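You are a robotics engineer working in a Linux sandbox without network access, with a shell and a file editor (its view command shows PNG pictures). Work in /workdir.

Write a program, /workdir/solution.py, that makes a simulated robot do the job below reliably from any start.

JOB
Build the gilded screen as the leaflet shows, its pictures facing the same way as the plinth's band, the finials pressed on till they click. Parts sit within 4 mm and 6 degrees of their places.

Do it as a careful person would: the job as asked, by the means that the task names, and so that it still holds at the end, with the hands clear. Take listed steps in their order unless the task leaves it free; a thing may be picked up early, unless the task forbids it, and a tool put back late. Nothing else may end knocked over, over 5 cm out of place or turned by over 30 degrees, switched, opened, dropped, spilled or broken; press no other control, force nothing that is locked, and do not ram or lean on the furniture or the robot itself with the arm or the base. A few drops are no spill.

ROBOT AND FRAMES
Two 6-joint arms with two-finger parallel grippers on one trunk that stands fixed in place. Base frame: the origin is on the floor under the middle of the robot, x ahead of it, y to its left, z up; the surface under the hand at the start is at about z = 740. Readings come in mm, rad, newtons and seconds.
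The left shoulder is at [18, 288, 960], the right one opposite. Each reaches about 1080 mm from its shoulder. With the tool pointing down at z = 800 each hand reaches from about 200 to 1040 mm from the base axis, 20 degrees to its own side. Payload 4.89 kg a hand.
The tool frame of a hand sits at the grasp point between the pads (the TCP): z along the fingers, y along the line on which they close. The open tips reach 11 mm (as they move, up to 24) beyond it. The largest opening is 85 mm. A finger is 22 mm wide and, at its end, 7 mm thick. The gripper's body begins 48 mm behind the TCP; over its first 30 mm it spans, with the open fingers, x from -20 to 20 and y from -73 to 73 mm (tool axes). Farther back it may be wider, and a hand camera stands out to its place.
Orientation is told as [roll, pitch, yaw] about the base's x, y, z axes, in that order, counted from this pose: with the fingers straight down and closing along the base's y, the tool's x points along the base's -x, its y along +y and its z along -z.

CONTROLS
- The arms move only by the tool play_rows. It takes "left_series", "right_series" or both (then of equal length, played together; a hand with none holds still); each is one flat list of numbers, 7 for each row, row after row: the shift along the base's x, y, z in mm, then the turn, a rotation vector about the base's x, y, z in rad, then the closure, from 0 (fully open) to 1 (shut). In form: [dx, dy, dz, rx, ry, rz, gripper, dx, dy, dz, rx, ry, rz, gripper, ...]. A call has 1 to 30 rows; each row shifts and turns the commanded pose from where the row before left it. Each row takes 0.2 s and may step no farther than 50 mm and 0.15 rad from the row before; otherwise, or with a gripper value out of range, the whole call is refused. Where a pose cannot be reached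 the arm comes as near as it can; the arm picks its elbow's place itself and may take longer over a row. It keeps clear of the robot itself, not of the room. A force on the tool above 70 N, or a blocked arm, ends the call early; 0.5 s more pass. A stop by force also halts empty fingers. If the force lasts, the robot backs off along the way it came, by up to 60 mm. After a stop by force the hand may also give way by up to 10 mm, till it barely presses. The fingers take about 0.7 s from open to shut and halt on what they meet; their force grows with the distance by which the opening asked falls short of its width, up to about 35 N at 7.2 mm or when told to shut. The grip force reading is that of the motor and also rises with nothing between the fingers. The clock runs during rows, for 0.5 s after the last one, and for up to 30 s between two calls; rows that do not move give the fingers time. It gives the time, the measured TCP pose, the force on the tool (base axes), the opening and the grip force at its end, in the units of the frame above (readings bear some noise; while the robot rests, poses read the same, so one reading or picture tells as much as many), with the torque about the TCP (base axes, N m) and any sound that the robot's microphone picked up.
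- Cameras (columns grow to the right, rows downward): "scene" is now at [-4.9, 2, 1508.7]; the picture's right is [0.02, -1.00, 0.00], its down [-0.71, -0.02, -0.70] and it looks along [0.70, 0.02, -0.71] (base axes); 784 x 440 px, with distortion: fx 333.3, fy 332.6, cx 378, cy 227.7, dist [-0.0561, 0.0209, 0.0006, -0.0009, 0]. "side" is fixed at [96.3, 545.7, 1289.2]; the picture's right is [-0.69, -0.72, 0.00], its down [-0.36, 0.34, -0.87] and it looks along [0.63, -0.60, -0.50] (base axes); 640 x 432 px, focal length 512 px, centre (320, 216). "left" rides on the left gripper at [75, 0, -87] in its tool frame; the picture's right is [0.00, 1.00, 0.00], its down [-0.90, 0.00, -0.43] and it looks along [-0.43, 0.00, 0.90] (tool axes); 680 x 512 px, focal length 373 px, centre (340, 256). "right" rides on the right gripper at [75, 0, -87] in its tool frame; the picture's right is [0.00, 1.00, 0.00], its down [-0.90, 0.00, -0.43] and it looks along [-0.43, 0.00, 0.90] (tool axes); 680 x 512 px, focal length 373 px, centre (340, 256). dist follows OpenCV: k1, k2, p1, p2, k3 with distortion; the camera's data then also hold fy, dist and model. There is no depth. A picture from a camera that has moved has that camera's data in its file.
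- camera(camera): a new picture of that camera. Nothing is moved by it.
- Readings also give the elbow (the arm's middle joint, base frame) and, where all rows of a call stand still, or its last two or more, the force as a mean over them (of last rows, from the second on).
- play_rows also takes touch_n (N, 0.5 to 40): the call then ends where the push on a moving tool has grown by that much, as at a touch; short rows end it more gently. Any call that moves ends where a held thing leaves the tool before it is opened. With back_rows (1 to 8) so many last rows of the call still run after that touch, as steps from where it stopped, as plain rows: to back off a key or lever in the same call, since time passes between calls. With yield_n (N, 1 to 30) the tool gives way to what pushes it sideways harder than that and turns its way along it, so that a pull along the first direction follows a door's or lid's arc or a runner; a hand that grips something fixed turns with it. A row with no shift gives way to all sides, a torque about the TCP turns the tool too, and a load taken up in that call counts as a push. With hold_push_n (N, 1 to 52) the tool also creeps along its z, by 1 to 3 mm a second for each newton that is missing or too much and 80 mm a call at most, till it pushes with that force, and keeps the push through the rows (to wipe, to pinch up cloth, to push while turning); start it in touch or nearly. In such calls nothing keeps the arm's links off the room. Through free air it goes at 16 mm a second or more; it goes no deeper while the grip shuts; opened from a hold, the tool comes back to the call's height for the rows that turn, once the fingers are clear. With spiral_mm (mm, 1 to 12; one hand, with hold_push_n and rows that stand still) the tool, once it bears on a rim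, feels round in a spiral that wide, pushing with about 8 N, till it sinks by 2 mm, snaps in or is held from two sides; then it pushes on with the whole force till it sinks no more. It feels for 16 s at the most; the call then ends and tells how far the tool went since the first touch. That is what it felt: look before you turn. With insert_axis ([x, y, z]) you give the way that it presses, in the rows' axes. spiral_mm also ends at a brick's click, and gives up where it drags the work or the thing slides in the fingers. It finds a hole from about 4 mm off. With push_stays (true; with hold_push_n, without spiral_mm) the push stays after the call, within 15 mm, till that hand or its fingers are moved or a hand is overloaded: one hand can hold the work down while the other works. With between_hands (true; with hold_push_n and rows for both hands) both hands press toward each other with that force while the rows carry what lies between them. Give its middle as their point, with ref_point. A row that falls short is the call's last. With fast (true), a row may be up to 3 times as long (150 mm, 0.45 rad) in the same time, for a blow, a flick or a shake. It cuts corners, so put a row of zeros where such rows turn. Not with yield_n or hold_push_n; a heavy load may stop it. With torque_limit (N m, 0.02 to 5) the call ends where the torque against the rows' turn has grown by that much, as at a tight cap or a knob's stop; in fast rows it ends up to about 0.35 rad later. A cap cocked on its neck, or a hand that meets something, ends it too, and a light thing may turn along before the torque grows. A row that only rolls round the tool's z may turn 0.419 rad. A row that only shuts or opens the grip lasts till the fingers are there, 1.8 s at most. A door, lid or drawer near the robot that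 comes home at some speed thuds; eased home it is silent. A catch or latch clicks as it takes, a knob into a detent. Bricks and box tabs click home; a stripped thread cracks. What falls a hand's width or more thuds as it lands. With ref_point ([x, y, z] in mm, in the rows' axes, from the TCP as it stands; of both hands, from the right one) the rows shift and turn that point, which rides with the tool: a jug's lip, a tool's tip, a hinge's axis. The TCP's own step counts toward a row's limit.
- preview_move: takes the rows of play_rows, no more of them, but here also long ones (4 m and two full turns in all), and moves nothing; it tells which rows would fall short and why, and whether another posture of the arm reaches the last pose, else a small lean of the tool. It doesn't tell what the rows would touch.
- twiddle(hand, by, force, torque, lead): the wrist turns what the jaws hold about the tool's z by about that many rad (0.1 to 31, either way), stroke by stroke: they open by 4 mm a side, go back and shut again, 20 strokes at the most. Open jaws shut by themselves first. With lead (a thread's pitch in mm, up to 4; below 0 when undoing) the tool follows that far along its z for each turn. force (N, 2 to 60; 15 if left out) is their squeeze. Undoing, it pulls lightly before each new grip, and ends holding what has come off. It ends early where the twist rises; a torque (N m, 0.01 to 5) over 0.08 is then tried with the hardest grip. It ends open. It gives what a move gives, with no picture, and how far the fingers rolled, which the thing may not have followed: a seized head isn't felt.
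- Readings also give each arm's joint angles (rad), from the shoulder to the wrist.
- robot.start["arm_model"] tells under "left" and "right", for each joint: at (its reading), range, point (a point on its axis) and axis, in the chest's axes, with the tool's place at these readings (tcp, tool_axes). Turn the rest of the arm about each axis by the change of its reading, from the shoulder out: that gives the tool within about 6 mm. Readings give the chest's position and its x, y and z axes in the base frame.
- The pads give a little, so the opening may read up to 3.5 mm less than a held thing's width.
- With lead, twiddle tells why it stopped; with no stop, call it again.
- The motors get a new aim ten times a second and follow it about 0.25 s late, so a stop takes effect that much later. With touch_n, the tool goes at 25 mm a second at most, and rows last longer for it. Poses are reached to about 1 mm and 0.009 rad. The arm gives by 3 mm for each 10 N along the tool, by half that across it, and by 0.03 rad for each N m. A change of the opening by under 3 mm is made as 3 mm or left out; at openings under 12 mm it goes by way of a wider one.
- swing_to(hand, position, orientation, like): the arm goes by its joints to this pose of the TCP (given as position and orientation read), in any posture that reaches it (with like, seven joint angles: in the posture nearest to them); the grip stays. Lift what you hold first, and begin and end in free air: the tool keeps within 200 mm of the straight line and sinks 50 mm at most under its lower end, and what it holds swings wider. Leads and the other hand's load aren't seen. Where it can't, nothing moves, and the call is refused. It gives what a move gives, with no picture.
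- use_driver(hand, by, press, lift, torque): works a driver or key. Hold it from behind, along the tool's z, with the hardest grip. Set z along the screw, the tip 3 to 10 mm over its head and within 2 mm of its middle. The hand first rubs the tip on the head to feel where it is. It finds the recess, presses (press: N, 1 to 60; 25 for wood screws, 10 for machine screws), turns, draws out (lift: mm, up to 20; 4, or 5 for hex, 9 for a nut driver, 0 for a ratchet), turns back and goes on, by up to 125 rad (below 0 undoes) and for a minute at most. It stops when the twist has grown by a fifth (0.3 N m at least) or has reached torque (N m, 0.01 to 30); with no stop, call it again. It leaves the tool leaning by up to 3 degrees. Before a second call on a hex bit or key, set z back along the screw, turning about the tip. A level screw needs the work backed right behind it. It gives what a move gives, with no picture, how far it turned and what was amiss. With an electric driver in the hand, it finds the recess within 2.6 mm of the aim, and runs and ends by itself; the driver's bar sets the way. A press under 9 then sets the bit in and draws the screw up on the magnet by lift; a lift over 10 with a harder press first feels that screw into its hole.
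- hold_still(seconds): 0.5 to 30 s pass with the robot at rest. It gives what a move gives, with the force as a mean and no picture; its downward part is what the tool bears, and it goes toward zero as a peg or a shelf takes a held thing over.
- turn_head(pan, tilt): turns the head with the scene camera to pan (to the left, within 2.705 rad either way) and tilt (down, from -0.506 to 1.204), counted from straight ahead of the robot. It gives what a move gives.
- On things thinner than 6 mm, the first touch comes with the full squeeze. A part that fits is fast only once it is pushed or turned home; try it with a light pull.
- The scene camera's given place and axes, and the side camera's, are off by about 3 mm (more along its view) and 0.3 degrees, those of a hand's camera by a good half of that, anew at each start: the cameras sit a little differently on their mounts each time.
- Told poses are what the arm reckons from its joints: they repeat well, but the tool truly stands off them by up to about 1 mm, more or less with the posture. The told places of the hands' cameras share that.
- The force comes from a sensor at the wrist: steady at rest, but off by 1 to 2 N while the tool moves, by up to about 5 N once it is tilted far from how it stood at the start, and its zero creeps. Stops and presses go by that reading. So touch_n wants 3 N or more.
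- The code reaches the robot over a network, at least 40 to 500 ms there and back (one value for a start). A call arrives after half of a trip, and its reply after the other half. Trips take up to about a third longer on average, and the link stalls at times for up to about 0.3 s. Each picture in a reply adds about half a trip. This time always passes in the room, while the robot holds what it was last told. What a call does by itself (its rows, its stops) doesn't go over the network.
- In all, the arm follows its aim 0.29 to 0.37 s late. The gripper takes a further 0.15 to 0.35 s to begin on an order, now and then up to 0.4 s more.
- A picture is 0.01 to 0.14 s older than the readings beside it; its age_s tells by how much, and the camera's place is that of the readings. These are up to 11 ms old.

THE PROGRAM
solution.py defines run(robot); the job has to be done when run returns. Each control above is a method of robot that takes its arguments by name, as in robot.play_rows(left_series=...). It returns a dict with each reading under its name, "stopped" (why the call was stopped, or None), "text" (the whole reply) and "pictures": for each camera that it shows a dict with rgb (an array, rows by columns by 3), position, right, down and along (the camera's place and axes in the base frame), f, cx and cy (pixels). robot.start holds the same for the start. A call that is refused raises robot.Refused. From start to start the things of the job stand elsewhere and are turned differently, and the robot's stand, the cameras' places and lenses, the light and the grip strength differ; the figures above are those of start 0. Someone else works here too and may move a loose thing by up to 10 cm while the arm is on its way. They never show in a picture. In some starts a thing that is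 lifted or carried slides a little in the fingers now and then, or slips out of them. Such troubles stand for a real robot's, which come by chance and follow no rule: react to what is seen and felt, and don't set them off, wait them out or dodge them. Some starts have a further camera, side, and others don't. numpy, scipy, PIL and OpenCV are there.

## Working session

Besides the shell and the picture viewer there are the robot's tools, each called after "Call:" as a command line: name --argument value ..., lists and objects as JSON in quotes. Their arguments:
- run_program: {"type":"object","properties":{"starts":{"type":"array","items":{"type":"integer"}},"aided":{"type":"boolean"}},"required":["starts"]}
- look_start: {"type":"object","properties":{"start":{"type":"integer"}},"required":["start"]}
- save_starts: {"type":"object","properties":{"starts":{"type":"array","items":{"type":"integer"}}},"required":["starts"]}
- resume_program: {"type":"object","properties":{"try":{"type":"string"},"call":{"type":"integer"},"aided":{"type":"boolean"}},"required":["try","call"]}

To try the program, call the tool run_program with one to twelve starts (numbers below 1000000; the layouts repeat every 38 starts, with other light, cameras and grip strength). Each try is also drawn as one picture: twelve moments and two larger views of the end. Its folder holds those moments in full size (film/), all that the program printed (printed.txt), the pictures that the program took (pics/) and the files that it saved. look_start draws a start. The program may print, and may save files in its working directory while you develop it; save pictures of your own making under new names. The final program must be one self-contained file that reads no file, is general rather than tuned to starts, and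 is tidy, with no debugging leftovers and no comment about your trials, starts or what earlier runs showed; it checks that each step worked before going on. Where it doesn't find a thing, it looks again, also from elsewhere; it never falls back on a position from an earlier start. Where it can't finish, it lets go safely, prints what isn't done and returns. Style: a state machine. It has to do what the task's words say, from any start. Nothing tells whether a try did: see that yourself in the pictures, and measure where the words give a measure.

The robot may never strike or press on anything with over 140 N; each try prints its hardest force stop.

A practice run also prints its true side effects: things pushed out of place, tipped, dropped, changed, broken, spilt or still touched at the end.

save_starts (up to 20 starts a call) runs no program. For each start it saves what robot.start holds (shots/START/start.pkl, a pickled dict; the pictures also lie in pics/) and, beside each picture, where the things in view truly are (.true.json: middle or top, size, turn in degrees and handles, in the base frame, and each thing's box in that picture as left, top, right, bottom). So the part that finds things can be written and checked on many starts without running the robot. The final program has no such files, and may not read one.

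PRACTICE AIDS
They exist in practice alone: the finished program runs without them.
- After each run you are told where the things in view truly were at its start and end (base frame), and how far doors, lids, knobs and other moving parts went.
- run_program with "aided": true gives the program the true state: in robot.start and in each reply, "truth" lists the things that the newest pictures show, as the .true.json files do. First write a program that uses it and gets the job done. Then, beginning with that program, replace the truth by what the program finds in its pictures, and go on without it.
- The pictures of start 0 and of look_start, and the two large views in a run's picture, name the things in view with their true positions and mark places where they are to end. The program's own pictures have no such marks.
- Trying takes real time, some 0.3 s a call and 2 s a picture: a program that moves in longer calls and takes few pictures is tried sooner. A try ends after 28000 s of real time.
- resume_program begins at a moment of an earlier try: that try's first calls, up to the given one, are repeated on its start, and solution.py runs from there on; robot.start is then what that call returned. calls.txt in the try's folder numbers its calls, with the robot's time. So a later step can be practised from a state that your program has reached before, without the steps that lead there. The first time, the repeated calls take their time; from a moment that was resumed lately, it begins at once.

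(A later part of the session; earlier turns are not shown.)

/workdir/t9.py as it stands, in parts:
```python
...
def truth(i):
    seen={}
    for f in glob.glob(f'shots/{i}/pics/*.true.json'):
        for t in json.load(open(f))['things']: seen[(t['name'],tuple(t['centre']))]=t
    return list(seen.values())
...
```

```bash
cd /workdir && cat src/j_job.py src/z_dev.py; cat lg.sh tr.sh; ls runs | tail -20; df -h /workdir | tail -1; nproc
```

```text
# ------------------------------------------------------------------ the job

class State(enum.Enum):
    PREPARE = 'calibrate the hand cameras and clear the view'
    LOCATE = 'find the jig from afar'
    SURVEY = 'look over the whole table'
    SEARCH = 'look round for a part that is not where it was'
    CHOOSE = 'pick the next slot, its part and the grasp'
    APPROACH = 'come near the part and see where it lies'
    GRASP = 'take the part and lift it'
    HAND_OVER = 'pass the part to the other hand'
    REPLAN = 'plan anew for the part as it is held'
    CARRY = 'bring the part over its slot'
    ALIGN = 'line the part up by sight'
    INSERT = 'lower the part by touch'
    SNAP = 'push the finial on till it clicks'
    RELEASE = 'let go and draw back'
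    CHECK = 'see whether the part sits'
    PRESS = 'press the part home with a finger tip'
    RECOVER = 'get clear after a trouble'
    SET_DOWN = 'lay the part down on a free spot'
    FINISH = 'take the hands away'
    DONE = 'done'


MOST_TROUBLES = 14
MOST_SURVEYS = 4
HEAD_TURNS = ((0, 0.79), (0.35, 0.7), (-0.35, 0.7), (0, 0.55))


class Job:
    """The state machine: each state is a method that returns the next state."""

    def __init__(self, robot):
        self.link = Link(robot)
        self.hands = [Hand(side, self.link) for side in ('left', 'right')]
        self.hands[0].other, self.hands[1].other = self.hands[::-1]
        self.scene = None
        self.plan = None
        self.seat = None
        self.lost_at = None
        self.surveys = self.troubles = self.presses = 0

    def run(self, state=State.PREPARE):
        while state is not State.DONE:
            try:
                state = getattr(self, state.name.lower())()
            except Trouble as trouble:
                print(f'While trying to {state.value}: {trouble}.')
                self.troubles += 1
                if state is State.FINISH:
                    break
                state = State.FINISH if self.troubles > MOST_TROUBLES + 3 else State.RECOVER
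        steps = self.scene.steps if self.scene else leaflet_steps()
        left = [slot.kind.name for step in steps for slot in step if not slot.done]
        print('Not done: ' + ', '.join(left) + '.' if left else 'The screen is built.')

    @property
    def hand(self):
        """The hand that holds the part of the plan, or is to take it."""
        return self.plan.legs[0].hand

    def park(self, *hands):
        for hand in hands:
            if apart(hand.tool, hand.home) > 20:
                hand.travel(hand.home, self.scene.obstacles())

    # Finding things

    def overview(self):
        return View(self.link.call('camera', camera='scene')['pictures']['scene'])

    def look_from(self, targets):
        """Takes a picture of each (point, direction of sight, distance) with the hand that does it best."""
        shots, obstacles, tours = [], self.scene.obstacles(), {hand: [] for hand in self.hands}
        for target, sight, distance in targets:
            offers = [(*hand.viewpoint(target, distance, obstacles,
                                       lambda eye: 4 * angle_between(unit(target - eye), sight), hand.home), hand)
                      for hand in self.hands]
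            _, tool, hand = min(offers, key=lambda offer: offer[0] + norm(offer[2].arm.base - target) / 500)
            if tool is not None:
                tours[hand].append(tool)
        self.park(*self.hands)
        for hand, tools in tours.items():
            hand.asked = WIDEST
            while tools:
                tools.sort(key=lambda tool: apart(tool, hand.tool))
                hand.travel(tools.pop(0), obstacles)
                shots.append((hand, hand.look()))
            self.park(hand)
        return shots

    def prepare(self):
        for hand in self.hands:
            hand.calibrate()
            hand.move(*hand.route(hand.home, hand.other.body() + [UNSEEN]) or [])
        return State.LOCATE

    def locate(self):
        for pan, tilt in HEAD_TURNS:
            self.link.call('turn_head', pan=pan, tilt=tilt)
            view = self.overview()
            jig, quality = find_plinth(view)
            if quality > 0.35:
                self.scene = self.scene or Scene(jig)
                self.scene.jig = jig
                self.scene.find_leaflet([view])
                return State.SURVEY
        raise Trouble('the plinth is nowhere to be seen')

    def survey(self):
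        scene, turn = self.scene, heading(0.9 * self.surveys * (-1) ** self.surveys)
        self.surveys += 1
        shots = self.look_from([(apply(scene.jig, (x, y, BOARD_TOP)), np.sin(lean) * turn - np.cos(lean) * Z, 300)
                                for x, lean in ((-140, 0.37), (-10, 0.6), (100, 0.15))
                                for y in (-330, -150, 30, 210, 390)])
        views = [view for _, view in shots]
        if not scene.find_jig(views):
            return State.LOCATE if self.surveys < MOST_SURVEYS else State.FINISH
        for hand in self.hands:
            own = [view for owner, view in shots if owner is hand]
            hand.neutral = scene.board_tint(own, hand.neutral)
            for view in own:
                view.neutral = hand.neutral
        scene.find_leaflet(views + [self.overview()])
        scene.take_stock(views, scene.ground())
        return State.SURVEY if self.surveys < 2 and any(map(scene.missing, KINDS)) else State.CHOOSE

    def search(self):
        middle = apply(inverse(self.scene.jig), self.lost_at) * (1, 1, 0) + BOARD_TOP * Z
        shots = self.look_from([(apply(self.scene.jig, middle + 50 * heading(turn)),
                                 unit(-0.5 * heading(turn) - Z), 280) for turn in np.pi / 4 + np.arange(4) * QUARTER])
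        self.scene.take_stock([view for _, view in shots], self.scene.ground(middle, (170, 170)))
        return State.SURVEY if any(map(self.scene.missing, KINDS)) and not self.surveys else State.CHOOSE

    def lose(self, place):
        """Notes that the part of the plan has to be found again, about at this place."""
        print(f'Looking for the {self.plan.part.kind.name} again.')
        if self.plan.part in self.scene.parts:
            self.scene.parts.remove(self.plan.part)
        self.lost_at, self.plan = place, None
        self.troubles += 1
        return State.SEARCH

    # Taking a part

    def choose(self):
        scene, self.plan, self.presses = self.scene, None, 0
        slots = scene.next_slots()
        if not slots or self.troubles > MOST_TROUBLES:
            return State.FINISH
        parts = [part for part in scene.parts if part.kind in [slot.kind for slot in slots]]
        middle = np.mean([part.centre for part in parts] or [0 * X], 0)
        slots.sort(key=lambda slot: -norm(apply(scene.jig, slot.joint) - middle))
        self.plan = best_plan([[Planner(self.hands, scene, part, slot) for part in parts if part.kind is slot.kind]
                               for slot in slots])
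        if self.plan:
            return State.APPROACH
        return State.SURVEY if self.surveys < MOST_SURVEYS else State.FINISH

    def approach(self):
        scene, hand, part, legs = self.scene, self.hand, self.plan.part, self.plan.legs
        grasp, planned, views = legs[0].grasp, part.pose, []
        for close in (False, True):
            standoff = back(part.pose @ grasp.tool, STANDOFF)
            tool = standoff if close else self.side_view(part, standoff)
            if tool is None:
                continue
            hand.asked = legs[0].opening if close else WIDEST
            hand.travel(tool, scene.obstacles())
            views.append(hand.look())
            if not scene.follow(part, views, 1.2 if len(views) > 1 else 3, 1.2):
                return self.lose(part.centre)
            if part.kind.moved(planned, part.pose) > 3:
                cost, leg = Planner(self.hands, scene, part, self.plan.slot).take(hand, grasp)
                if cost == np.inf:
                    self.troubles += 1
                    return State.CHOOSE
                legs[0] = leg
        hand.asked = legs[0].opening
        return State.GRASP

    def side_view(self, part, standoff):
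        """A pose from which the hand sees a part from another side than at its standoff, or None."""
        marks, in_way = apply(part.pose, part.kind.shape.points[::10]), self.scene.solids(part)
        own, face = unit(part.centre - apply(standoff, CAMERA)), part.pose[:3, 0]

        def cost(eye):
            sight = unit(part.centre - eye)
            return (4 * hidden(eye, marks, in_way).mean() + 3 * max(sight @ own - 0.5, 0) + 2 * (sight[2] + 0.75) ** 2
                    - 0.5 * sight[0] - (sight @ face if part.holder else 0))

        return self.hand.viewpoint(part.centre, 150 + 0.8 * part.kind.radius, self.scene.obstacles(), cost, standoff)[1]

    def grasp(self):
        hand, part, grasp = self.hand, self.plan.part, self.plan.legs[0].grasp
        part.failed.append(grasp.tool)
        hand.seize(part, grasp)
        self.scene.parts.remove(part)
        hand.move(raised(hand.tool, 40), step=8)
        return self.onward()

    def onward(self):
        if self.plan.twin is None:
            return State.SET_DOWN
        return State.HAND_OVER if len(self.plan.legs) > 1 else State.CARRY

    def has_slid(self):
        """Whether the part lies so differently in the fingers that the plan may not hold."""
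        return self.plan.part.kind.moved(inverse(self.plan.legs[0].grasp.tool), self.hand.grip) > 7

    def hand_over(self):
        giver, leg, part = self.hand, self.plan.legs[1], self.plan.part
        taker, kind, obstacles = leg.hand, part.kind, self.scene.obstacles()
        self.park(taker)
        giver.travel(leg.meeting @ inverse(giver.grip), obstacles)
        taker.asked = leg.opening
        taker.travel(back(leg.meeting @ leg.grasp.tool, CLEAR), obstacles)
        views = [taker.look(), giver.look()]
        held, quality = best_polish(kind, giver.tool @ giver.grip, views, [], [kind.slack(1), kind.slack(3)],
                                    giver.tool)
        if quality < 0.4:
            raise Trouble(f'the {kind.name} is not to be seen in the fingers')
        part.pose = giver.regrip(held)
        if self.has_slid():
            return State.REPLAN
        taker.seize(part, leg.grasp)
        self.plan.legs.pop(0)
        giver.let_go()
        self.park(giver)
        return self.onward()

    def replan(self):
        plan = Planner(self.hands, self.scene, self.plan.part, self.plan.slot).from_hand(self.hand)
        if plan is None:
            return State.SET_DOWN
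        self.plan = plan
        return self.onward()

    # Setting a part in

    def tool_at(self, height):
        """The pose of the tool that holds the part so far above its seat."""
        return raised(self.seat @ self.plan.twin, height) @ inverse(self.hand.grip)

    def carry(self):
        slot = self.plan.slot
        self.seat = self.scene.jig @ slot.seat
        above = self.tool_at(slot.kind.stroke + HOVER)
        self.hand.travel(shifted(above, -slot.kind.peek * self.seat[:3, 0]), self.scene.obstacles())
        self.post_watcher(self.hand, self.tool_at(self.plan.sink))
        return State.ALIGN

    def post_watcher(self, hand, low):
        """Brings the idle hand's camera to where it sees the joint, clear of the hand on its way down to low."""
        scene, slot = self.scene, self.plan.slot
        joint = apply(scene.jig, slot.joint)
        swept = hand.body() + hand.boxes(low, WIDEST) + hand.boxes(back(low, CLEAR), WIDEST)
        in_way = gripper_boxes(hand.tool, hand.opening) + scene.solids(slot)
        held = corners(placed(raised(self.seat, slot.kind.stroke + HOVER), slot.kind.shape.hull))
        marks = np.vstack([held[held[:, 2] < joint[2] + 60], joint + lattice((X, 12, 12), (Y, 12, 12)) + Z])
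        own = unit(joint - apply(hand.tool, CAMERA))

        def cost(eye):
            sight = unit(joint - eye)
            return (4 * hidden(eye, marks, in_way).mean() + 2 * (sight @ own) ** 2 + 1.5 * sight[1] ** 2
                    + 2 * (sight[2] + 0.5) ** 2)

        _, tool = hand.other.viewpoint(joint + 5 * Z, max(200, 1.9 * slot.kind.radius), scene.obstacles() + swept,
                                       cost, hand.other.home)
        if tool is not None:
            hand.other.asked = WIDEST
            hand.other.travel(tool, scene.obstacles())

    def views_of_slot(self):
        joint = apply(self.scene.jig, self.plan.slot.joint)
        return [hand.look() for hand in (self.hand, self.hand.other) if norm(hand.tool[:3, 3] - joint) < 300]

    def align(self):
        hand, slot = self.hand, self.plan.slot
        kind = slot.kind
        foot = (0, 0, corners(kind.shape.hull)[:, 2].min())
        for _ in range(6):
            views = self.views_of_slot()
            held, self.seat, quality = self.scene.measure(
                views, slot, hand.tool @ hand.grip, [kind.slack(1), kind.slack(3)], hand.tool)
            if quality < 0.4:
                raise Trouble(f'the {kind.name} is not to be seen in the fingers')
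            held = hand.regrip(held)
            if self.has_slid():
                return State.REPLAN
            goal = self.tool_at(kind.stroke + 4)
            miss = kind.moved(goal @ hand.grip, held)
            hand.aim(goal, apply(hand.grip, foot))
            if miss < 2.5:
                return State.INSERT
        raise Trouble(f'the {kind.name} could not be lined up')

    def insert(self):
        hand, kind, sink = self.hand, self.plan.slot.kind, self.plan.sink
        self.link.heard.clear()
        if hand.feel(raised(hand.tool, -10), 5, step=1) > 1.5:
            raise Trouble(f'the {kind.name} did not go in')
        if kind.stroke > sink + 20:
            hand.feel(self.tool_at(sink + 5), 8)
        low = self.tool_at(sink)[2, 3]
        hand.feel(raised(hand.tool, low - hand.tool[2, 3] - (0 if sink else 5)), 5, step=1)
        if hand.tool[2, 3] > low + (6 if kind is FINIAL else 4.5):
            raise Trouble(f'the {kind.name} stuck on its way down')
        return State.SNAP if kind is FINIAL else State.RELEASE

    def snap(self):
        for force in (20, 30):
            if not self.link.clicked():
                self.hand.feel(raised(self.hand.tool, -14), force, step=1)
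        return State.RELEASE

    def release(self):
        self.plan.slot.filled = True
        self.hand.let_go(self.plan.legs[0].grasp.width)
        return State.CHECK

    def check(self):
        scene, slot, part = self.scene, self.plan.slot, self.plan.part
        kind, views = slot.kind, self.views_of_slot()
        found, self.seat, quality = scene.measure(
            views, slot, self.seat @ self.plan.twin,
            [[1, 1, 3, 0.02, 0.02, 0.02], [1, 1, kind.stroke / 2, 0.02, 0.02, 0.02]])
        offset = apply(found, kind.centre) - apply(self.seat @ self.plan.twin, kind.centre)
        if quality < 0.4 or paint_share(kind, found, views, scene.solids(slot)) < 0.4:
            slot.filled = False
            return self.lose(self.seat[:3, 3])
        part.pose = found
        upright = angle_between(found[:3, 2], self.plan.twin[:3, 2]) < np.radians(6)
        if norm(offset[:2]) < 4 and upright:
            if offset[2] < 3.5 and (kind is not FINIAL or self.link.clicked()):
                slot.done, self.troubles, self.surveys = True, 0, 0
                self.park(self.hand.other)
                return State.CHOOSE
            if self.presses < 2:
                return State.PRESS
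        print(f'The {kind.name} does not sit; taking it again.')
        slot.filled, part.holder = False, []
        scene.parts.append(part)
        self.troubles += 1
        return State.CHOOSE

    def press(self):
        scene, slot, part = self.scene, self.plan.slot, self.plan.part
        self.presses += 1
        top = apply(part.pose, part.kind.centre)
        top[2] = corners(part.hull)[:, 2].max()
        depth = min(part.pose[2, 3] - self.seat[2, 3], 25)
        hand, tool = pressing_pose(self.hands, top, depth, scene.obstacles(slot))
        self.plan.legs[0].hand, hand.asked = hand, 0
        hand.travel(raised(tool, STANDOFF), scene.obstacles() + part.hull)
        self.post_watcher(hand, raised(tool, -depth))
        hand.feel(raised(tool, -depth - 5), 8, step=2)
        for force in (25, 40) if part.kind is FINIAL else (14,):
            if not self.link.clicked():
                hand.feel(raised(hand.tool, -18), force, step=1)
        hand.move(raised(tool, STANDOFF), step=8)
        hand.open_to(WIDEST)
        return State.CHECK

    # Troubles

    def recover(self):
        if self.scene is None:
            return State.LOCATE if self.troubles < 3 else State.DONE
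        if self.plan is None:
            return State.CHOOSE
        hand, slot, part = self.hand, self.plan.slot, self.plan.part
        if not hand.other.part and hand.other.asked == 0:
            hand.other.let_go(WIDEST)
        if part in self.scene.parts:
            hand.let_go(self.plan.legs[0].opening - RELEASE)
            return State.CHOOSE
        self.seat = self.scene.jig @ slot.seat
        held = hand.tool @ hand.grip
        near = self.plan.twin is not None and norm((apply(held, part.kind.centre) - self.seat[:3, 3])[:2]) < 25
        if not hand.part:
            hand.let_go(hand.opening if slot.filled else self.plan.legs[0].grasp.width)
            slot.filled = near or slot.filled
            return State.CHECK if slot.filled else self.lose(held[:3, 3])
        if near:
            hand.move(raised(hand.tool, max(self.tool_at(slot.kind.stroke + HOVER)[2, 3] - hand.tool[2, 3], 0)), step=5)
        return State.SET_DOWN if self.troubles % 3 == 0 or self.troubles > MOST_TROUBLES else State.REPLAN

    def set_down(self):
        hand, part = self.hand, self.plan.part
        tool = resting_pose(hand, self.scene)
        hand.travel(raised(tool, 20), self.scene.obstacles())
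        hand.feel(raised(tool, -12), 4, step=1.5)
        place = apply(hand.tool @ hand.grip, part.kind.centre)
        hand.let_go()
        return self.lose(place)

    def finish(self):
        for hand in self.hands:
            if hand.part:
                hand.feel(raised(hand.tool, self.scene.jig[2, 3] + TABLE_TOP - hand.tool[2, 3]), 4)
                hand.let_go()
        self.park(*self.hands)
        return State.DONE


def run(robot):
    Job(robot).run()


# ---- development layer: log, snapshots, recorder
import pickle, time, base64, traceback, sys
LOG = []
def log(*a): LOG.append(' '.join(str(np.round(x, 1 if np.ndim(x) else 2).tolist()).replace(', ', ' ') if isinstance(x, (np.ndarray, float, np.floating)) else str(x) for x in a))
def rel(a, b):
    d = inverse(a) @ b
    return np.r_[d[:3, 3], np.degrees(Rotation.from_matrix(d[:3, :3]).as_rotvec())]
class Recorder:
    def __init__(self, robot):
        self.robot, self.start, self.Refused, self.replies, self.n, self.now = robot, robot.start, robot.Refused, [], 0, 0
    def __getattr__(self, name):
        def call(**kw):
            self.n += 1
            try: r = getattr(self.robot, name)(**kw)
            except self.Refused as e:
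                self.replies.append(('refused', str(e))); log('   #%d REFUSED' % self.n, name, e); raise
            rec = dict(r)
            if rec.get('pictures'): rec['pictures'] = {k: {a: b for a, b in p.items() if a != 'rgb'} for k, p in rec['pictures'].items()}
            self.replies.append((name, rec)); self.now = r.get('time_s', self.now)
            if name == 'play_rows':
                side = 'left' if 'left_series' in kw else 'right'; rows = np.reshape(kw[side + '_series'], (-1, 7))
                extra = {k: v for k, v in kw.items() if 'series' not in k}
                log('   #%d' % self.n, side[0], len(rows), 'rows', rows[:, :3].sum(0), extra or '', '->', np.array(r[side + '_position']), 'F', np.array(r[side + '_wrist_force']), 'w', r[side + '_width'], (r['stopped'] or '').replace('the force on the tool changed by as much as was asked', 'touch').split('; the commanded pose')[0],
                    {k: r[k] for k in r if 'sound' in k or 'heard' in k} or '')
            else: log('   #%d' % self.n, name, kw)
            return r
        return call
KN = {k.name: k for k in KINDS}
def snapshot(job):
    s = job.scene
    return dict(jig=s.jig, holders=s.holders, leaflet=s.leaflet, parts=[(p.kind.name, p.pose, p.holder, p.quality) for p in s.parts],
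                filled=[[x.filled for x in st] for st in s.steps], hands=[(h.correction, h.neutral, h.asked) for h in job.hands], surveys=job.surveys,
                model=job.link.readings['arm_model'], readings={k: v for k, v in job.link.readings.items() if k not in ('pictures', 'truth')})
def restore(job, d):
    s = job.scene = Scene(d['jig']); s.holders, s.leaflet = d['holders'], d['leaflet']
    s.parts = [Part(KN[n], *a) for n, *a in d['parts']]
    for st, f in zip(s.steps, d['filled']):
        for x, y in zip(st, f): x.filled = x.done = y
    for h, (c, n, a) in zip(job.hands, d['hands']): h.correction, h.neutral, h.asked = c, n, a
    job.surveys = d['surveys']
def traced(cls, name, after):
    f = getattr(cls, name)
    def g(self, *a, **k):
        before = copy.copy(a[0].pose) if name == 'follow' else None
        t = time.process_time(); r = f(self, *a, **k); after(self, a, r, before, time.process_time() - t); return r
    setattr(cls, name, g)
traced(Scene, 'follow', lambda s, a, r, b, t: log('  follow', a[0].kind.name, r, 'q', a[0].quality, rel(b, a[0].pose)))
traced(Scene, 'measure', lambda s, a, r, b, t: log('  measure', len(a[0]), 'q', r[2], 'off', min((rel(r[1] @ w, r[0]) * np.r_[np.diag(w)[:3], np.diag(w)[:3]].round() for w in (a[1].kind.twins if a[1].kind is not FINIAL else [UPRIGHT])), key=lambda d: np.abs(d[3:]).sum()) if a[1].kind is not FINIAL else np.r_[r[0][:3, 3] - r[1][:3, 3], np.degrees(r[0][:2, 2])], 'moved', rel(a[2], r[0]), 'anchor', rel(s.jig @ a[1].seat, r[1])[:2], 'jig', rel(np.eye(4), s.jig)[[0, 1, 2, 5]], '%.0fs' % t))
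_lo = lock_on
def lock_on(v, b):
    c = v.camera; r = _lo(v, b)
    if not r or norm((v.camera - c)[:3, 3]) > 3.5: log('  lock', r, (v.camera - c)[:3, 3])
    return r
traced(Scene, 'search', lambda s, a, r, b, t: log('  search', a[0].name, a[1][0].fallen if a[1] else '', [(apply(inverse(s.jig), p.centre).round().tolist(), round(float(p.quality), 2)) for p in s.parts if p.kind is a[0]], '%.0fs' % t))
_bp = best_polish
def best_polish(*a):
    r = _bp(*a)
    if not a[3]: log('  inhand q', r[1], rel(a[1], r[0]))
    return r
_ps = paint_share
def paint_share(*a):
    r = _ps(*a)
    if sys._getframe(1).f_code.co_name in ('check', 'follow'): log('  paint', float(r))
    return r
_fp = find_plinth
def find_plinth(v):
    r = _fp(v); log('  plinth', r[1], r[0][:3, 3] if r[0] is not None else ''); return r
class Stop(Exception): pass
def run(robot):
    rec = Recorder(robot); snaps = {}; t0 = time.time()
    if RESUME:
        d = pickle.loads(base64.b64decode(RESUME)); rec.start = dict(d['readings'], **robot.start)
    job = Job(rec); said = []
    if RESUME: restore(job, d)
    def wrap(state):
        f = getattr(job, state.name.lower())
        def g():
            log(state.name, 'call', rec.n, 't', rec.now, 'real', round(time.time() - t0))
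            if state is State.CHOOSE:
                snaps[rec.n] = copy.deepcopy(snapshot(job))
                if len(job.scene.built()) >= STOP_AT: raise Stop
            try: r = f()
            except Trouble as e:
                log('  TROUBLE', e); said.append(state.name[:3] + ':' + (job.plan.slot.kind.name[:4] if job.plan else '')); raise
            if state in (State.CHOOSE, State.REPLAN) and job.plan and r in (State.APPROACH, State.CARRY, State.HAND_OVER):
                p = job.plan; log('  plan', p.slot.kind.name, p.slot.seat[1, 3], 'cost', p.cost, 'sink', p.sink, 'from', apply(inverse(job.scene.jig), p.part.centre), [(l.hand.side, l.grasp.width, l.opening, l.grasp.tool[:3, 3].round(1).tolist(), l.grasp.tool[:3, 2].round(2).tolist()) for l in p.legs])
            return r
        setattr(job, state.name.lower(), g)
    for state in State:
        if state is not State.DONE: wrap(state)
    global print
    say = print; print = lambda *a: log('  PRINT', *a)
    try:
        job.run(State.CHOOSE if RESUME else State.PREPARE)
    except Stop:
        if 'experiment' in globals():
            try: experiment(job)
            except Exception: log(traceback.format_exc()); said.append('EXC')
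    except Exception:
        log(traceback.format_exc()); said.append('EXC')
    print = say
    open('log.txt', 'w').write('\n'.join(LOG) + '\n'); pickle.dump(dict(snaps=snaps, replies=rec.replies, start={k: v for k, v in rec.start.items()}, resume=RESUME), open('rec.pkl', 'wb'))
    say('built', len(job.scene.built()) if job.scene else 0, 'calls', rec.n, 't', round(rec.now), 'real', round(time.time() - t0), 'cpu', round(time.process_time()), 'MB', __import__('resource').getrusage(0).ru_maxrss // 1024, *said[:12])
#!/bin/bash
# lg.sh RUN [pattern] : the log without calls
d=$(ls -d /workdir/runs/$1* | tail -1); grep -v "^   #" $d/log.txt | grep -E "${2:-.}" | cut -c1-${3:-200}
#!/bin/bash
# tr.sh RUN [before] [after] [max]: the log round the first troubles
d=$(ls -d /workdir/runs/$1 | tail -1); grep -v "PRINT While\|  paint" $d/log.txt | grep -m${4:-1} -B${2:-14} -A${3:-6} "TROUBLE" | cut -c1-${5:-190}
015_start1
015_start10
015_start13
015_start2
015_start25
015_start3
015_start4
015_start5
015_start6
015_start7
015_start8
015_start9
016_start1
016_start10
016_start2
016_start5
016_start6
016_start7
016_start8
016_start9
/dev/vda        252G  3.5G   78G   5% /
2
```

```bash
cd /workdir && sed -n 1,140p runs/016_start7/log.txt | grep -n "" | sed -n 55,175p | cut -c1-210
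```

```text
55:APPROACH call 39 t 57.0 real 213
56:   #40 l 16 rows [238.0 -267.0 -183.0]  -> [707.3 202.6 895.6] F [-0.7 0.6 -2.8] w 85.3  
57:   #41 camera {'camera': 'left'}
58:  paint 1.0
59:  follow post True q 0.74 [4.2 -0.8 -0.5 -0.0 0.0 1.0]
60:   #42 l 10 rows [90.0 -65.0 86.0]  -> [798.5 138.2 982.4] F [0.1 -0.2 0.2] w 44.5  
61:   #43 l 3 rows [-1.0 -1.0 -40.0]  -> [797.6 137.2 942.1] F [-0.3 -0.4 0.2] w 44.5  
62:   #44 camera {'camera': 'left'}
63:  paint 1.0
64:  follow post True q 0.62 [-2.2 0.9 -0.0 0.0 -0.0 -0.1]
65:GRASP call 44 t 97.0 real 239
66:   #45 l 2 rows [-2.0 1.0 0.0]  -> [795.7 138.2 942.1] F [0.1 -0.5 0.3] w 44.5  
67:   #46 l 13 rows [-1.0 9.0 -34.0] {'touch_n': 5} -> [794.3 147.9 908.4] F [0.1 -0.4 0.2] w 44.5  
68:   #47 l 2 rows [0.0 0.0 0.0]  -> [794.3 147.9 908.4] F [0.4 -0.5 0.4] w 22.1  
69:   #48 l 7 rows [0.0 0.0 40.0]  -> [794.0 147.7 948.6] F [-0.1 -0.6 -0.6] w 22.1  
70:CARRY call 48 t 106.0 real 248
71:   #49 l 27 rows [-80.0 -312.0 -4.0]  -> [713.1 -164.0 943.4] F [0.1 0.9 -0.9] w 22.1  
72:   #50 r 13 rows [162.0 338.0 -228.0]  -> [631.8 -130.9 851.0] F [1.4 0.3 0.6] w 85.3  
73:ALIGN call 50 t 116.2 real 262
74:   #51 camera {'camera': 'left'}
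75:   #52 camera {'camera': 'right'}
76:  lock False [0.0 0.0 0.0]
77:  measure 2 q 0.6 off [-0.4 1.0 31.2 -0.1 -0.1 -0.0] moved [-0.3 0.7 -1.6 -0.1 0.3 0.0] anchor [0.0 0.0] jig [713.4 -46.7 782.0 -0.0] 1s
78:   #53 l 3 rows [-1.0 -1.0 -7.0] {'touch_n': 8} -> [712.1 -165.8 936.9] F [0.0 0.6 -0.7] w 22.1  
79:   #54 l 2 rows [2.0 1.0 -1.0] {'touch_n': 8} -> [714.3 -164.8 935.9] F [-0.1 1.2 -0.8] w 22.1  
80:   #55 camera {'camera': 'left'}
81:   #56 camera {'camera': 'right'}
82:  lock False [0.0 0.0 0.0]
83:  measure 2 q 0.55 off [0.2 0.1 23.6 -0.2 0.3 -0.2] moved [0.1 1.6 -0.4 0.1 -0.2 -0.1] anchor [0.0 0.0] jig [713.4 -48.5 782.0 -0.1] 1s
84:INSERT call 56 t 120.2 real 273
85:   #57 l 12 rows [0.0 0.0 -10.0] {'touch_n': 5} -> [714.2 -164.7 925.6] F [-0.2 0.8 -0.7] w 22.1  
86:   #58 l 20 rows [0.0 0.0 -18.0] {'touch_n': 5} -> [714.2 -165.0 912.3] F [-0.5 0.8 0.3] w 22.1 stopped in row 20 (left hand): touch 
87:RELEASE call 58 t 129.4 real 284
88:   #59 l 2 rows [0.0 0.0 0.0]  -> [714.2 -165.0 912.3] F [-0.6 0.6 -0.2] w 31.3  
89:   #60 l 6 rows [1.0 18.0 68.0]  -> [715.1 -146.9 980.2] F [0.3 0.8 -1.1] w 31.3  
90:CHECK call 60 t 133.0 real 288
91:   #61 camera {'camera': 'left'}
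92:   #62 camera {'camera': 'right'}
93:  lock True [0.0 -4.5 3.9]
94:  lock True [0.4 -3.7 -0.7]
95:  measure 2 q 0.69 off [0.3 -0.3 0.4 0.2 0.1 -0.5] moved [-0.4 -4.8 -0.1 -0.2 -0.1 -0.5] anchor [0.0 0.0] jig [713.5 -43.4 782.0 -0.1] 0s
96:  paint 1.0
97:   #63 r 13 rows [-162.0 -339.0 229.0]  -> [468.9 -469.4 1080.6] F [0.0 0.4 -0.2] w 85.3  
98:CHOOSE call 63 t 137.6 real 294
99:  plan post -41.0 cost 1.86 sink 0 from [79.2 359.9 60.8] [('left', 22, 44, [0.0, 0.0, 130.9], [0.0, 0.0, -1.0])]
100:APPROACH call 63 t 137.6 real 296
101:   #64 l 12 rows [-8.0 412.0 -85.0]  -> [707.5 266.0 895.6] F [-0.6 -1.1 -2.2] w 85.3  
102:   #65 camera {'camera': 'left'}
103:  paint 1.0
104:  follow post True q 0.75 [2.6 0.9 -1.4 -0.0 -0.0 1.5]
105:   #66 l 3 rows [0.0 0.0 40.0]  -> [707.7 265.5 935.4] F [-0.3 -0.6 -2.5] w 43.9  
106:   #67 l 10 rows [88.0 52.0 7.0]  -> [796.0 317.5 943.1] F [-0.2 0.1 -0.1] w 43.9  
107:   #68 camera {'camera': 'left'}
108:  paint 1.0
109:  follow post True q 0.59 [-2.0 -0.7 0.3 0.0 0.0 -0.2]
110:GRASP call 68 t 148.0 real 306
111:   #69 l 2 rows [-2.0 -1.0 -1.0]  -> [793.8 316.8 941.6] F [0.0 -0.1 0.0] w 43.9  
112:   #70 l 13 rows [0.0 0.0 -34.0] {'touch_n': 5} -> [793.7 317.0 908.1] F [0.2 -0.2 0.3] w 43.9  
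113:   #71 l 2 rows [0.0 0.0 0.0]  -> [793.7 317.0 908.3] F [0.1 -0.1 0.2] w 22.1  
114:   #72 l 7 rows [0.0 0.0 40.0]  -> [794.0 317.0 948.1] F [0.1 0.4 -0.4] w 22.1  
115:CARRY call 72 t 156.9 real 315
116:   #73 l 2 rows [-28.0 0.0 28.0]  -> [765.7 316.7 976.5] F [-0.4 -0.2 -0.7] w 22.1  
117:   #74 l 12 rows [-52.0 -401.0 -32.0]  -> [714.1 -84.6 944.8] F [-0.1 0.1 -0.1] w 22.1  
118:   #75 r 14 rows [162.0 422.0 -230.0]  -> [631.9 -47.3 850.0] F [0.4 0.2 0.6] w 85.3  
119:ALIGN call 75 t 165.3 real 326
120:   #76 camera {'camera': 'left'}
121:   #77 camera {'camera': 'right'}
122:  measure 2 q 0.66 off [-0.0 -1.3 32.6 -0.1 0.3 -0.1] moved [-0.8 -0.4 -0.7 0.1 0.3 0.0] anchor [0.0 0.0] jig [713.4 -43.0 782.0 0.1] 1s
123:   #78 l 4 rows [0.0 0.0 -9.0] {'touch_n': 8} -> [714.0 -84.8 935.5] F [0.1 0.0 -0.2] w 22.1  
124:   #79 l 2 rows [-1.0 3.0 0.0] {'touch_n': 8} -> [713.1 -81.5 935.6] F [0.4 0.1 -0.3] w 22.1  
125:   #80 l 2 rows [0.0 -3.0 0.0] {'touch_n': 8} -> [712.9 -84.8 935.5] F [-0.3 0.6 -0.4] w 22.1  
126:   #81 camera {'camera': 'left'}
127:   #82 camera {'camera': 'right'}
128:  measure 2 q 0.67 off [-0.1 -0.4 23.7 0.3 -0.3 -0.5] moved [0.4 0.2 -0.1 -0.1 -0.1 -0.2] anchor [0.0 0.0] jig [713.6 -42.9 782.0 0.2] 1s
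129:   #83 l 2 rows [0.0 -1.0 0.0] {'touch_n': 8} -> [713.0 -85.7 935.5] F [0.0 0.3 -0.5] w 22.1  
130:   #84 l 2 rows [1.0 1.0 0.0] {'touch_n': 8} -> [714.0 -85.0 935.1] F [-0.1 0.2 -0.9] w 22.1  
131:   #85 l 2 rows [0.0 2.0 1.0] {'touch_n': 8} -> [714.1 -82.6 936.3] F [0.0 0.2 -0.4] w 22.1  
132:INSERT call 85 t 175.8 real 344
133:   #86 l 12 rows [0.0 0.0 -10.0] {'touch_n': 5} -> [714.3 -83.0 926.6] F [-0.2 -0.4 -0.3] w 22.1  
134:   #87 l 22 rows [0.0 0.0 -20.0] {'touch_n': 5} -> [714.3 -83.2 912.2] F [0.5 0.1 0.3] w 22.1 stopped in row 20 (left hand): touch 
135:RELEASE call 87 t 183.5 real 358
136:   #88 l 2 rows [0.0 0.0 0.0]  -> [714.3 -83.2 912.2] F [0.1 0.3 -0.1] w 31.3  
137:   #89 l 6 rows [0.0 0.0 70.0]  -> [714.7 -83.1 982.3] F [0.2 0.2 0.0] w 31.3  
138:CHECK call 89 t 187.0 real 362
139:   #90 camera {'camera': 'left'}
140:   #91 camera {'camera': 'right'}
```

```bash
cd /workdir && cat rp.py; ls runs/016_start7 runs/016_start7/film; cat runs/016_start7/printed.txt | head -30
```

```text
"""offline access to a recorded run"""
from dv import *
STOP_AT=99; RESUME=None
exec(compile(open('/workdir/src/z_dev.py').read(),'z_dev.py','exec'))
class Run:
    def __init__(s,name):
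        s.dir=glob.glob(f'/workdir/runs/{name}*')[0] if not os.path.isdir(f'/workdir/runs/{name}') else f'/workdir/runs/{name}'
        s.R=pickle.load(open(s.dir+'/rec.pkl','rb')); s.rep=s.R['replies']
        files=[f for f in sorted(glob.glob(s.dir+'/pics/*.png')) if not os.path.basename(f).startswith('000_')]
        cams=[i+1 for i,(n,r) in enumerate(s.rep) if n=='camera']; s.files=dict(zip(cams,files[-len(cams):]))
    def reply(s,n):
        name,r=s.rep[n-1]; r=copy.deepcopy(r)
        if name=='camera':
            for p in r['pictures'].values(): p['rgb']=cv2.imread(s.files[n])[:,:,::-1].copy()
        return r
    def job(s,n):
        """the job with the newest snapshot before call n and the readings after call n-1"""
        class Rob:
            start=dict(s.R['start']); Refused=ZeroDivisionError
            def __getattr__(r,name):
                def call(**k):
                    r.n+=1; assert s.rep[r.n-1][0]==name,(r.n,name,s.rep[r.n-1][0]); return s.reply(r.n)
                return call
        rob=Rob(); rob.n=n-1; j=Job(rob); ks=[k for k in s.R['snaps'] if k<n]
        if ks: restore(j,s.R['snaps'][max(ks)])
        for name,r in s.rep[:n-1]:
            if name!='refused': j.link.readings.update(r)
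        return j
    def view(s,n):
        j=s.job(n); side=list(s.rep[n-1][1]['pictures'])[0]
        return j.hands[side=='right'].look() if side!='scene' else View(s.reply(n)['pictures']['scene'])
runs/016_start7:
calls.txt
film
film.png
log.txt
pics
printed.txt
rec.pkl
solution.py

runs/016_start7/film:
00_0s.png
01_47s.png
02_112s.png
03_183s.png
04_306s.png
05_408s.png
06_638s.png
07_838s.png
08_953s.png
09_1125s.png
10_1273s.png
11_1420s.png
built 9 calls 661 t 1419 real 1860 cpu 393 MB 306 INS:post INS:post APP:rail
```

```bash
cd /workdir && sed -n 140,260p runs/016_start7/log.txt | cut -c1-190
```

```text
   #91 camera {'camera': 'right'}
  measure 2 q 0.65 off [0.1 -0.2 0.3 0.1 0.1 -0.4] moved [-0.2 -0.2 0.6 0.1 0.1 -0.4] anchor [0.0 0.0] jig [713.3 -43.0 782.0 0.2] 1s
  paint 1.0
   #92 r 14 rows [-162.0 -423.0 230.0]  -> [469.0 -469.8 1080.2] F [-0.2 -0.1 -0.2] w 85.3  
CHOOSE call 92 t 192.0 real 367
  plan post 41.0 cost 1.86 sink 0 from [80.5 249.0 59.8] [('left', 22, 44, [0.0, 0.0, 130.9], [0.0, 0.0, -1.0])]
APPROACH call 92 t 192.0 real 369
   #93 l 16 rows [49.5 202.8 -4.1]  -> [763.7 120.9 977.4] F [-0.7 1.1 -1.1] w 85.3  
   #94 l 16 rows [46.5 190.2 -3.9]  -> [809.8 310.5 972.8] F [-1.5 1.9 -2.1] w 85.3  
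   #95 l 4 rows [1.0 -1.0 -89.0]  -> [810.9 310.0 883.3] F [-1.7 2.1 -2.3] w 85.3  
   #96 camera {'camera': 'left'}
  paint 0.58
  follow post True q 0.69 [-2.5 1.7 0.3 0.0 0.0 0.2]
   #97 l 11 rows [-15.0 -105.0 60.0]  -> [796.3 204.9 943.7] F [-0.1 0.1 -0.2] w 43.9  
   #98 camera {'camera': 'left'}
  paint 0.53
  follow post False q 0.22 [0.0 0.0 0.0 -0.0 -0.0 0.0]
  PRINT Looking for the post again.
SEARCH call 98 t 207.3 real 385
   #99 l 16 rows [-326.0 265.0 136.0]  -> [470.5 470.8 1079.9] F [0.0 -0.3 -0.2] w 43.9  
   #100 l 11 rows [294.0 -184.0 -150.0]  -> [764.7 286.5 929.5] F [0.1 0.9 -0.4] w 85.3  
   #101 camera {'camera': 'left'}
   #102 l 9 rows [-39.0 -187.0 16.0]  -> [724.7 99.0 946.3] F [0.3 -0.6 0.0] w 85.3  
   #103 l 3 rows [26.0 -11.0 -29.0]  -> [751.1 88.5 917.4] F [-0.2 -0.5 0.5] w 85.3  
   #104 camera {'camera': 'left'}
   #105 l 21 rows [76.0 34.0 13.0]  -> [827.0 122.6 929.6] F [-0.2 -0.5 -0.2] w 85.3  
   #106 camera {'camera': 'left'}
   #107 l 2 rows [-26.0 10.0 28.0]  -> [801.9 132.7 957.5] F [0.1 -0.6 -0.4] w 85.3  
   #108 l 23 rows [19.9 98.8 -20.9]  -> [822.3 231.0 937.3] F [0.1 0.0 -0.3] w 85.3  
   #109 l 22 rows [18.1 90.2 -19.1]  -> [841.3 321.4 917.5] F [-0.5 1.2 -0.9] w 85.3  
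   #110 camera {'camera': 'left'}
   #111 l 21 rows [-371.0 149.0 162.0]  -> [469.5 470.3 1079.5] F [0.1 0.0 -0.5] w 85.3  
  paint 0.5
  follow post False q 0.22 [0.0 -0.0 0.0 -0.0 -0.0 -0.0]
  paint 0.8
  follow rail False q 0.37 [0.0 0.0 0.0 0.0 0.0 -0.0]
  paint 0.97
  follow rail False q 0.35 [0.0 0.0 0.0 -0.0 0.0 -0.0]
  paint 0.8
  follow rail False q 0.25 [0.0 -0.0 0.0 0.0 0.0 0.0]
  paint 1.0
  follow finial True q 0.69 [-2.5 -9.5 -7.3 4.4 4.1 -0.3]
  search post False [([84.0, 232.0, 58.0], 0.48), ([86.0, 289.0, 61.0], 0.43)] 2s
  search rail False [([167.0, 367.0, -38.0], 0.61), ([-10.0, 208.0, -26.0], 0.57), ([-95.0, 211.0, -21.0], 0.51)] 6s
CHOOSE call 111 t 243.5 real 427
  plan post 41.0 cost 1.85 sink 0 from [86.1 288.9 61.1] [('left', 22, 44, [0.0, 0.0, 130.9], [0.0, 0.0, -1.0])]
APPROACH call 111 t 243.5 real 430
   #112 l 17 rows [243.0 -275.0 -184.0]  -> [713.1 195.0 895.6] F [-1.0 -0.5 -1.9] w 85.3  
   #113 camera {'camera': 'left'}
  paint 1.0
  follow post True q 0.75 [-0.2 1.7 -1.8 -0.0 0.0 0.0]
   #114 l 3 rows [0.0 0.0 40.0]  -> [713.2 194.8 935.9] F [-0.7 -1.0 -2.5] w 44.9  
   #115 l 10 rows [85.0 53.0 6.0]  -> [798.2 247.5 941.8] F [0.3 -0.1 -0.3] w 44.9  
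   #116 camera {'camera': 'left'}
  paint 1.0
  follow post True q 0.58 [-2.3 -0.6 0.0 0.0 -0.0 -0.3]
GRASP call 116 t 265.0 real 446
   #117 l 2 rows [-2.0 0.0 0.0]  -> [796.2 247.5 941.9] F [0.3 0.2 -0.1] w 44.9  
   #118 l 13 rows [0.0 0.0 -35.0] {'touch_n': 5} -> [795.9 247.7 907.7] F [0.0 -0.1 0.5] w 44.9  
   #119 l 2 rows [0.0 0.0 0.0]  -> [795.9 247.7 907.7] F [0.0 0.0 0.7] w 22.1  
   #120 l 7 rows [0.0 0.0 40.0]  -> [796.0 247.7 947.8] F [0.2 0.3 -1.1] w 22.1  
CARRY call 120 t 274.0 real 454
   #121 l 2 rows [-28.0 0.0 28.0]  -> [767.7 247.7 975.8] F [0.2 -0.2 -0.7] w 22.1  
   #122 l 8 rows [-54.0 -250.0 -31.0]  -> [714.4 -2.1 944.7] F [-0.1 0.3 -0.5] w 22.1  
   #123 r 16 rows [162.0 504.0 -230.0]  -> [630.8 33.7 850.5] F [1.6 0.3 0.7] w 85.3  
ALIGN call 123 t 282.1 real 464
   #124 camera {'camera': 'left'}
   #125 camera {'camera': 'right'}
  lock False [0.0 0.0 0.0]
  lock True [-1.7 12.1 -0.1]
  measure 2 q 0.48 off [0.6 -0.7 31.3 0.4 -0.2 0.0] moved [-0.5 -0.1 -0.4 0.5 0.1 0.1] anchor [0.0 0.0] jig [714.0 -43.1 782.0 0.2] 1s
   #126 l 3 rows [-2.0 2.0 -7.0] {'touch_n': 8} -> [712.2 -0.1 937.8] F [0.2 0.1 -0.5] w 22.1  
   #127 l 3 rows [4.0 -2.0 -1.0] {'touch_n': 8} -> [716.0 -1.5 936.8] F [0.0 0.2 -0.5] w 22.1  
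   #128 l 2 rows [0.0 2.0 0.0] {'touch_n': 8} -> [715.9 -0.4 936.7] F [-0.1 0.3 -0.9] w 22.1  
   #129 camera {'camera': 'left'}
   #130 camera {'camera': 'right'}
  lock False [0.0 0.0 0.0]
  lock True [-1.7 12.6 0.4]
  measure 2 q 0.51 off [0.5 -1.0 23.3 -0.7 0.7 0.2] moved [0.3 -0.3 -0.1 -0.3 0.1 0.2] anchor [-0.0 -0.0] jig [714.0 -43.1 782.0 0.1] 1s
   #131 l 2 rows [-3.0 0.0 1.0] {'touch_n': 8} -> [712.9 -0.1 937.7] F [-0.1 -0.1 -0.4] w 22.1  
   #132 camera {'camera': 'left'}
   #133 camera {'camera': 'right'}
  lock False [0.0 0.0 0.0]
  lock True [-1.7 12.6 0.4]
  measure 2 q 0.52 off [-0.7 0.6 23.8 0.2 -0.4 0.1] moved [0.0 -0.3 -0.5 0.4 -0.1 -0.1] anchor [0.0 0.0] jig [714.5 -43.7 782.0 0.1] 1s
   #134 l 2 rows [2.0 -2.0 0.0] {'touch_n': 8} -> [715.3 -2.4 937.9] F [-0.3 0.2 -0.4] w 22.1  
   #135 l 2 rows [-2.0 3.0 0.0] {'touch_n': 8} -> [712.8 0.9 937.1] F [-0.2 0.1 -0.4] w 22.1  
   #136 l 2 rows [2.0 -3.0 1.0] {'touch_n': 8} -> [715.1 -2.1 938.8] F [0.0 0.1 -1.0] w 22.1  
INSERT call 136 t 295.5 real 486
   #137 l 12 rows [0.0 0.0 -10.0] {'touch_n': 5} -> [715.1 -1.9 931.6] F [-0.6 0.1 3.8] w 22.1  
  TROUBLE the post did not go in
  PRINT While trying to lower the part by touch: the post did not go in.
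RECOVER call 137 t 298.6 real 490
   #138 l 4 rows [0.0 0.0 14.0]  -> [715.2 -1.8 942.8] F [-0.4 0.2 -0.7] w 22.1  
REPLAN call 138 t 300.2 real 492
  plan post 41.0 cost 1.22 sink 0 from [82.4 290.7 59.4] [('left', 22.1, None, [0.1, 2.3, 132.0], [0.0, -0.01, -1.0])]
CARRY call 138 t 300.2 real 492
   #139 l 2 rows [-1.0 1.0 3.0]  -> [714.5 -0.7 945.8] F [-0.1 -0.1 -0.7] w 22.1  
   #140 r 2 rows [1.0 0.0 0.0]  -> [632.4 33.6 850.7] F [1.5 0.6 0.8] w 85.3  
ALIGN call 140 t 303.0 real 496
   #141 camera {'camera': 'left'}
   #142 camera {'camera': 'right'}
  lock False [0.0 0.0 0.0]
  lock True [-1.7 12.6 0.4]
  measure 2 q 0.52 off [-0.9 0.1 31.7 -0.0 0.1 0.2] moved [-0.3 -0.6 -0.3 -0.2 0.0 0.2] anchor [0.0 0.0] jig [714.7 -44.3 782.0 0.1] 1s
   #143 l 4 rows [1.0 0.0 -8.0] {'touch_n': 8} -> [715.7 -1.1 937.9] F [-0.2 0.0 -0.8] w 22.1  
   #144 l 2 rows [1.0 -1.0 0.0] {'touch_n': 8} -> [715.5 -2.0 937.6] F [0.3 0.2 -0.6] w 22.1  
   #145 l 2 rows [0.0 1.0 1.0] {'touch_n': 8} -> [715.6 -0.9 938.8] F [0.0 -0.2 -0.8] w 22.1  
   #146 camera {'camera': 'left'}
   #147 camera {'camera': 'right'}
  lock False [0.0 0.0 0.0]
  lock True [-1.7 12.6 0.4]
  measure 2 q 0.53 off [0.5 0.3 25.2 -0.3 0.1 0.5] moved [0.2 0.8 0.5 -0.2 -0.0 0.3] anchor [0.0 0.0] jig [714.7 -44.3 782.0 0.1] 1s
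   #148 l 2 rows [1.0 1.0 -1.0] {'touch_n': 8} -> [716.6 0.0 938.5] F [-0.3 -0.1 -0.7] w 22.1  
   #149 l 3 rows [-3.0 -3.0 -1.0] {'touch_n': 8} -> [714.4 -2.8 936.7] F [0.1 0.4 -0.9] w 22.1  
INSERT call 149 t 312.9 real 511
   #150 l 12 rows [0.0 0.0 -10.0] {'touch_n': 5} -> [714.3 -2.6 931.5] F [-0.1 0.2 0.6] w 22.1 stopped in row 11 (left hand): touch 
  TROUBLE the post did not go in
  PRINT While trying to lower the part by touch: the post did not go in.
RECOVER call 150 t 315.7 real 515
   #151 l 4 rows [0.0 0.0 14.0]  -> [714.2 -2.6 945.2] F [0.0 0.2 -0.7] w 22.1  
```

```bash
cd /workdir && python -c "
from t9 import truth
import json,glob
t=truth(7)
print(type(t))
for k in (t if isinstance(t,list) else t.items()): print(k)
" 2>&1 | cut -c1-220 | head -40
```

```text
<class 'list'>
{'name': 'grooved post', 'centre': [794.0, 315.0, 848.0], 'size': [22.0, 22.0, 180.0], 'yaw': -90.0, 'tilt': 0, 'foot_top_z': [758.0, 938.0], 'box': [502, 313, 512, 324]}
{'name': 'grooved post', 'centre': [794.0, 260.0, 848.0], 'size': [22.0, 22.0, 180.0], 'yaw': -90.0, 'tilt': 0, 'foot_top_z': [758.0, 938.0], 'box': [433, 313, 504, 453]}
{'name': 'grooved post', 'centre': [794.0, 205.0, 848.0], 'size': [22.0, 22.0, 180.0], 'yaw': -90.0, 'tilt': 0, 'foot_top_z': [758.0, 938.0], 'box': [384, 313, 432, 453]}
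{'name': 'grooved post', 'centre': [794.0, 150.0, 848.0], 'size': [22.0, 22.0, 180.0], 'yaw': -90.0, 'tilt': 0, 'foot_top_z': [758.0, 938.0], 'box': [334, 313, 362, 454]}
{'name': 'short green panel', 'centre': [754.0, -390.0, 776.0], 'size': [68.0, 8.0, 40.0], 'yaw': -90.0, 'tilt': 0, 'foot_top_z': [756.0, 796.0]}
{'name': 'gilded rail', 'centre': [702.0, 176.0, 760.0], 'size': [68.0, 18.0, 16.0], 'yaw': 76.0, 'tilt': 0, 'foot_top_z': [752.0, 768.0], 'box': [337, 223, 403, 255]}
{'name': 'short green panel', 'centre': [699.0, -290.0, 776.0], 'size': [68.0, 8.0, 40.0], 'yaw': -90.0, 'tilt': 0, 'foot_top_z': [756.0, 796.0]}
{'name': 'gilded rail', 'centre': [616.0, 178.0, 760.0], 'size': [68.0, 18.0, 16.0], 'yaw': -1.0, 'tilt': 0, 'foot_top_z': [752.0, 768.0], 'box': [364, 117, 387, 193]}
{'name': 'short green panel', 'centre': [699.0, -390.0, 776.0], 'size': [68.0, 8.0, 40.0], 'yaw': -90.0, 'tilt': 0, 'foot_top_z': [756.0, 796.0]}
{'name': 'gilded rail', 'centre': [878.0, 324.0, 748.0], 'size': [68.0, 18.0, 16.0], 'yaw': 115.0, 'tilt': 0, 'foot_top_z': [740.0, 756.0]}
{'name': 'lily panel', 'centre': [809.0, -390.0, 792.0], 'size': [68.0, 8.0, 73.0], 'yaw': -90.0, 'tilt': 0, 'foot_top_z': [756.0, 829.0]}
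{'name': 'olive panel', 'centre': [754.0, -290.0, 792.0], 'size': [68.0, 8.0, 73.0], 'yaw': -90.0, 'tilt': 0, 'foot_top_z': [756.0, 829.0]}
{'name': 'star panel', 'centre': [809.0, -290.0, 792.0], 'size': [68.0, 8.0, 73.0], 'yaw': -90.0, 'tilt': 0, 'foot_top_z': [756.0, 829.0]}
{'name': 'top beam', 'centre': [572.0, -136.0, 761.0], 'size': [290.0, 28.0, 18.0], 'yaw': 102.0, 'tilt': 0, 'foot_top_z': [752.0, 770.0], 'box': [0, 49, 188, 132]}
{'name': 'sun crest', 'centre': [639.0, -390.0, 789.0], 'size': [50.0, 8.0, 66.0], 'yaw': -90.0, 'tilt': 0, 'foot_top_z': [756.0, 822.0]}
{'name': 'acorn finial', 'centre': [578.0, 377.0, 750.0], 'size': [21.0, 21.0, 35.0], 'yaw': 69.0, 'tilt': 85, 'foot_top_z': [735.0, 766.0], 'box': [568, 92, 604, 134]}
```

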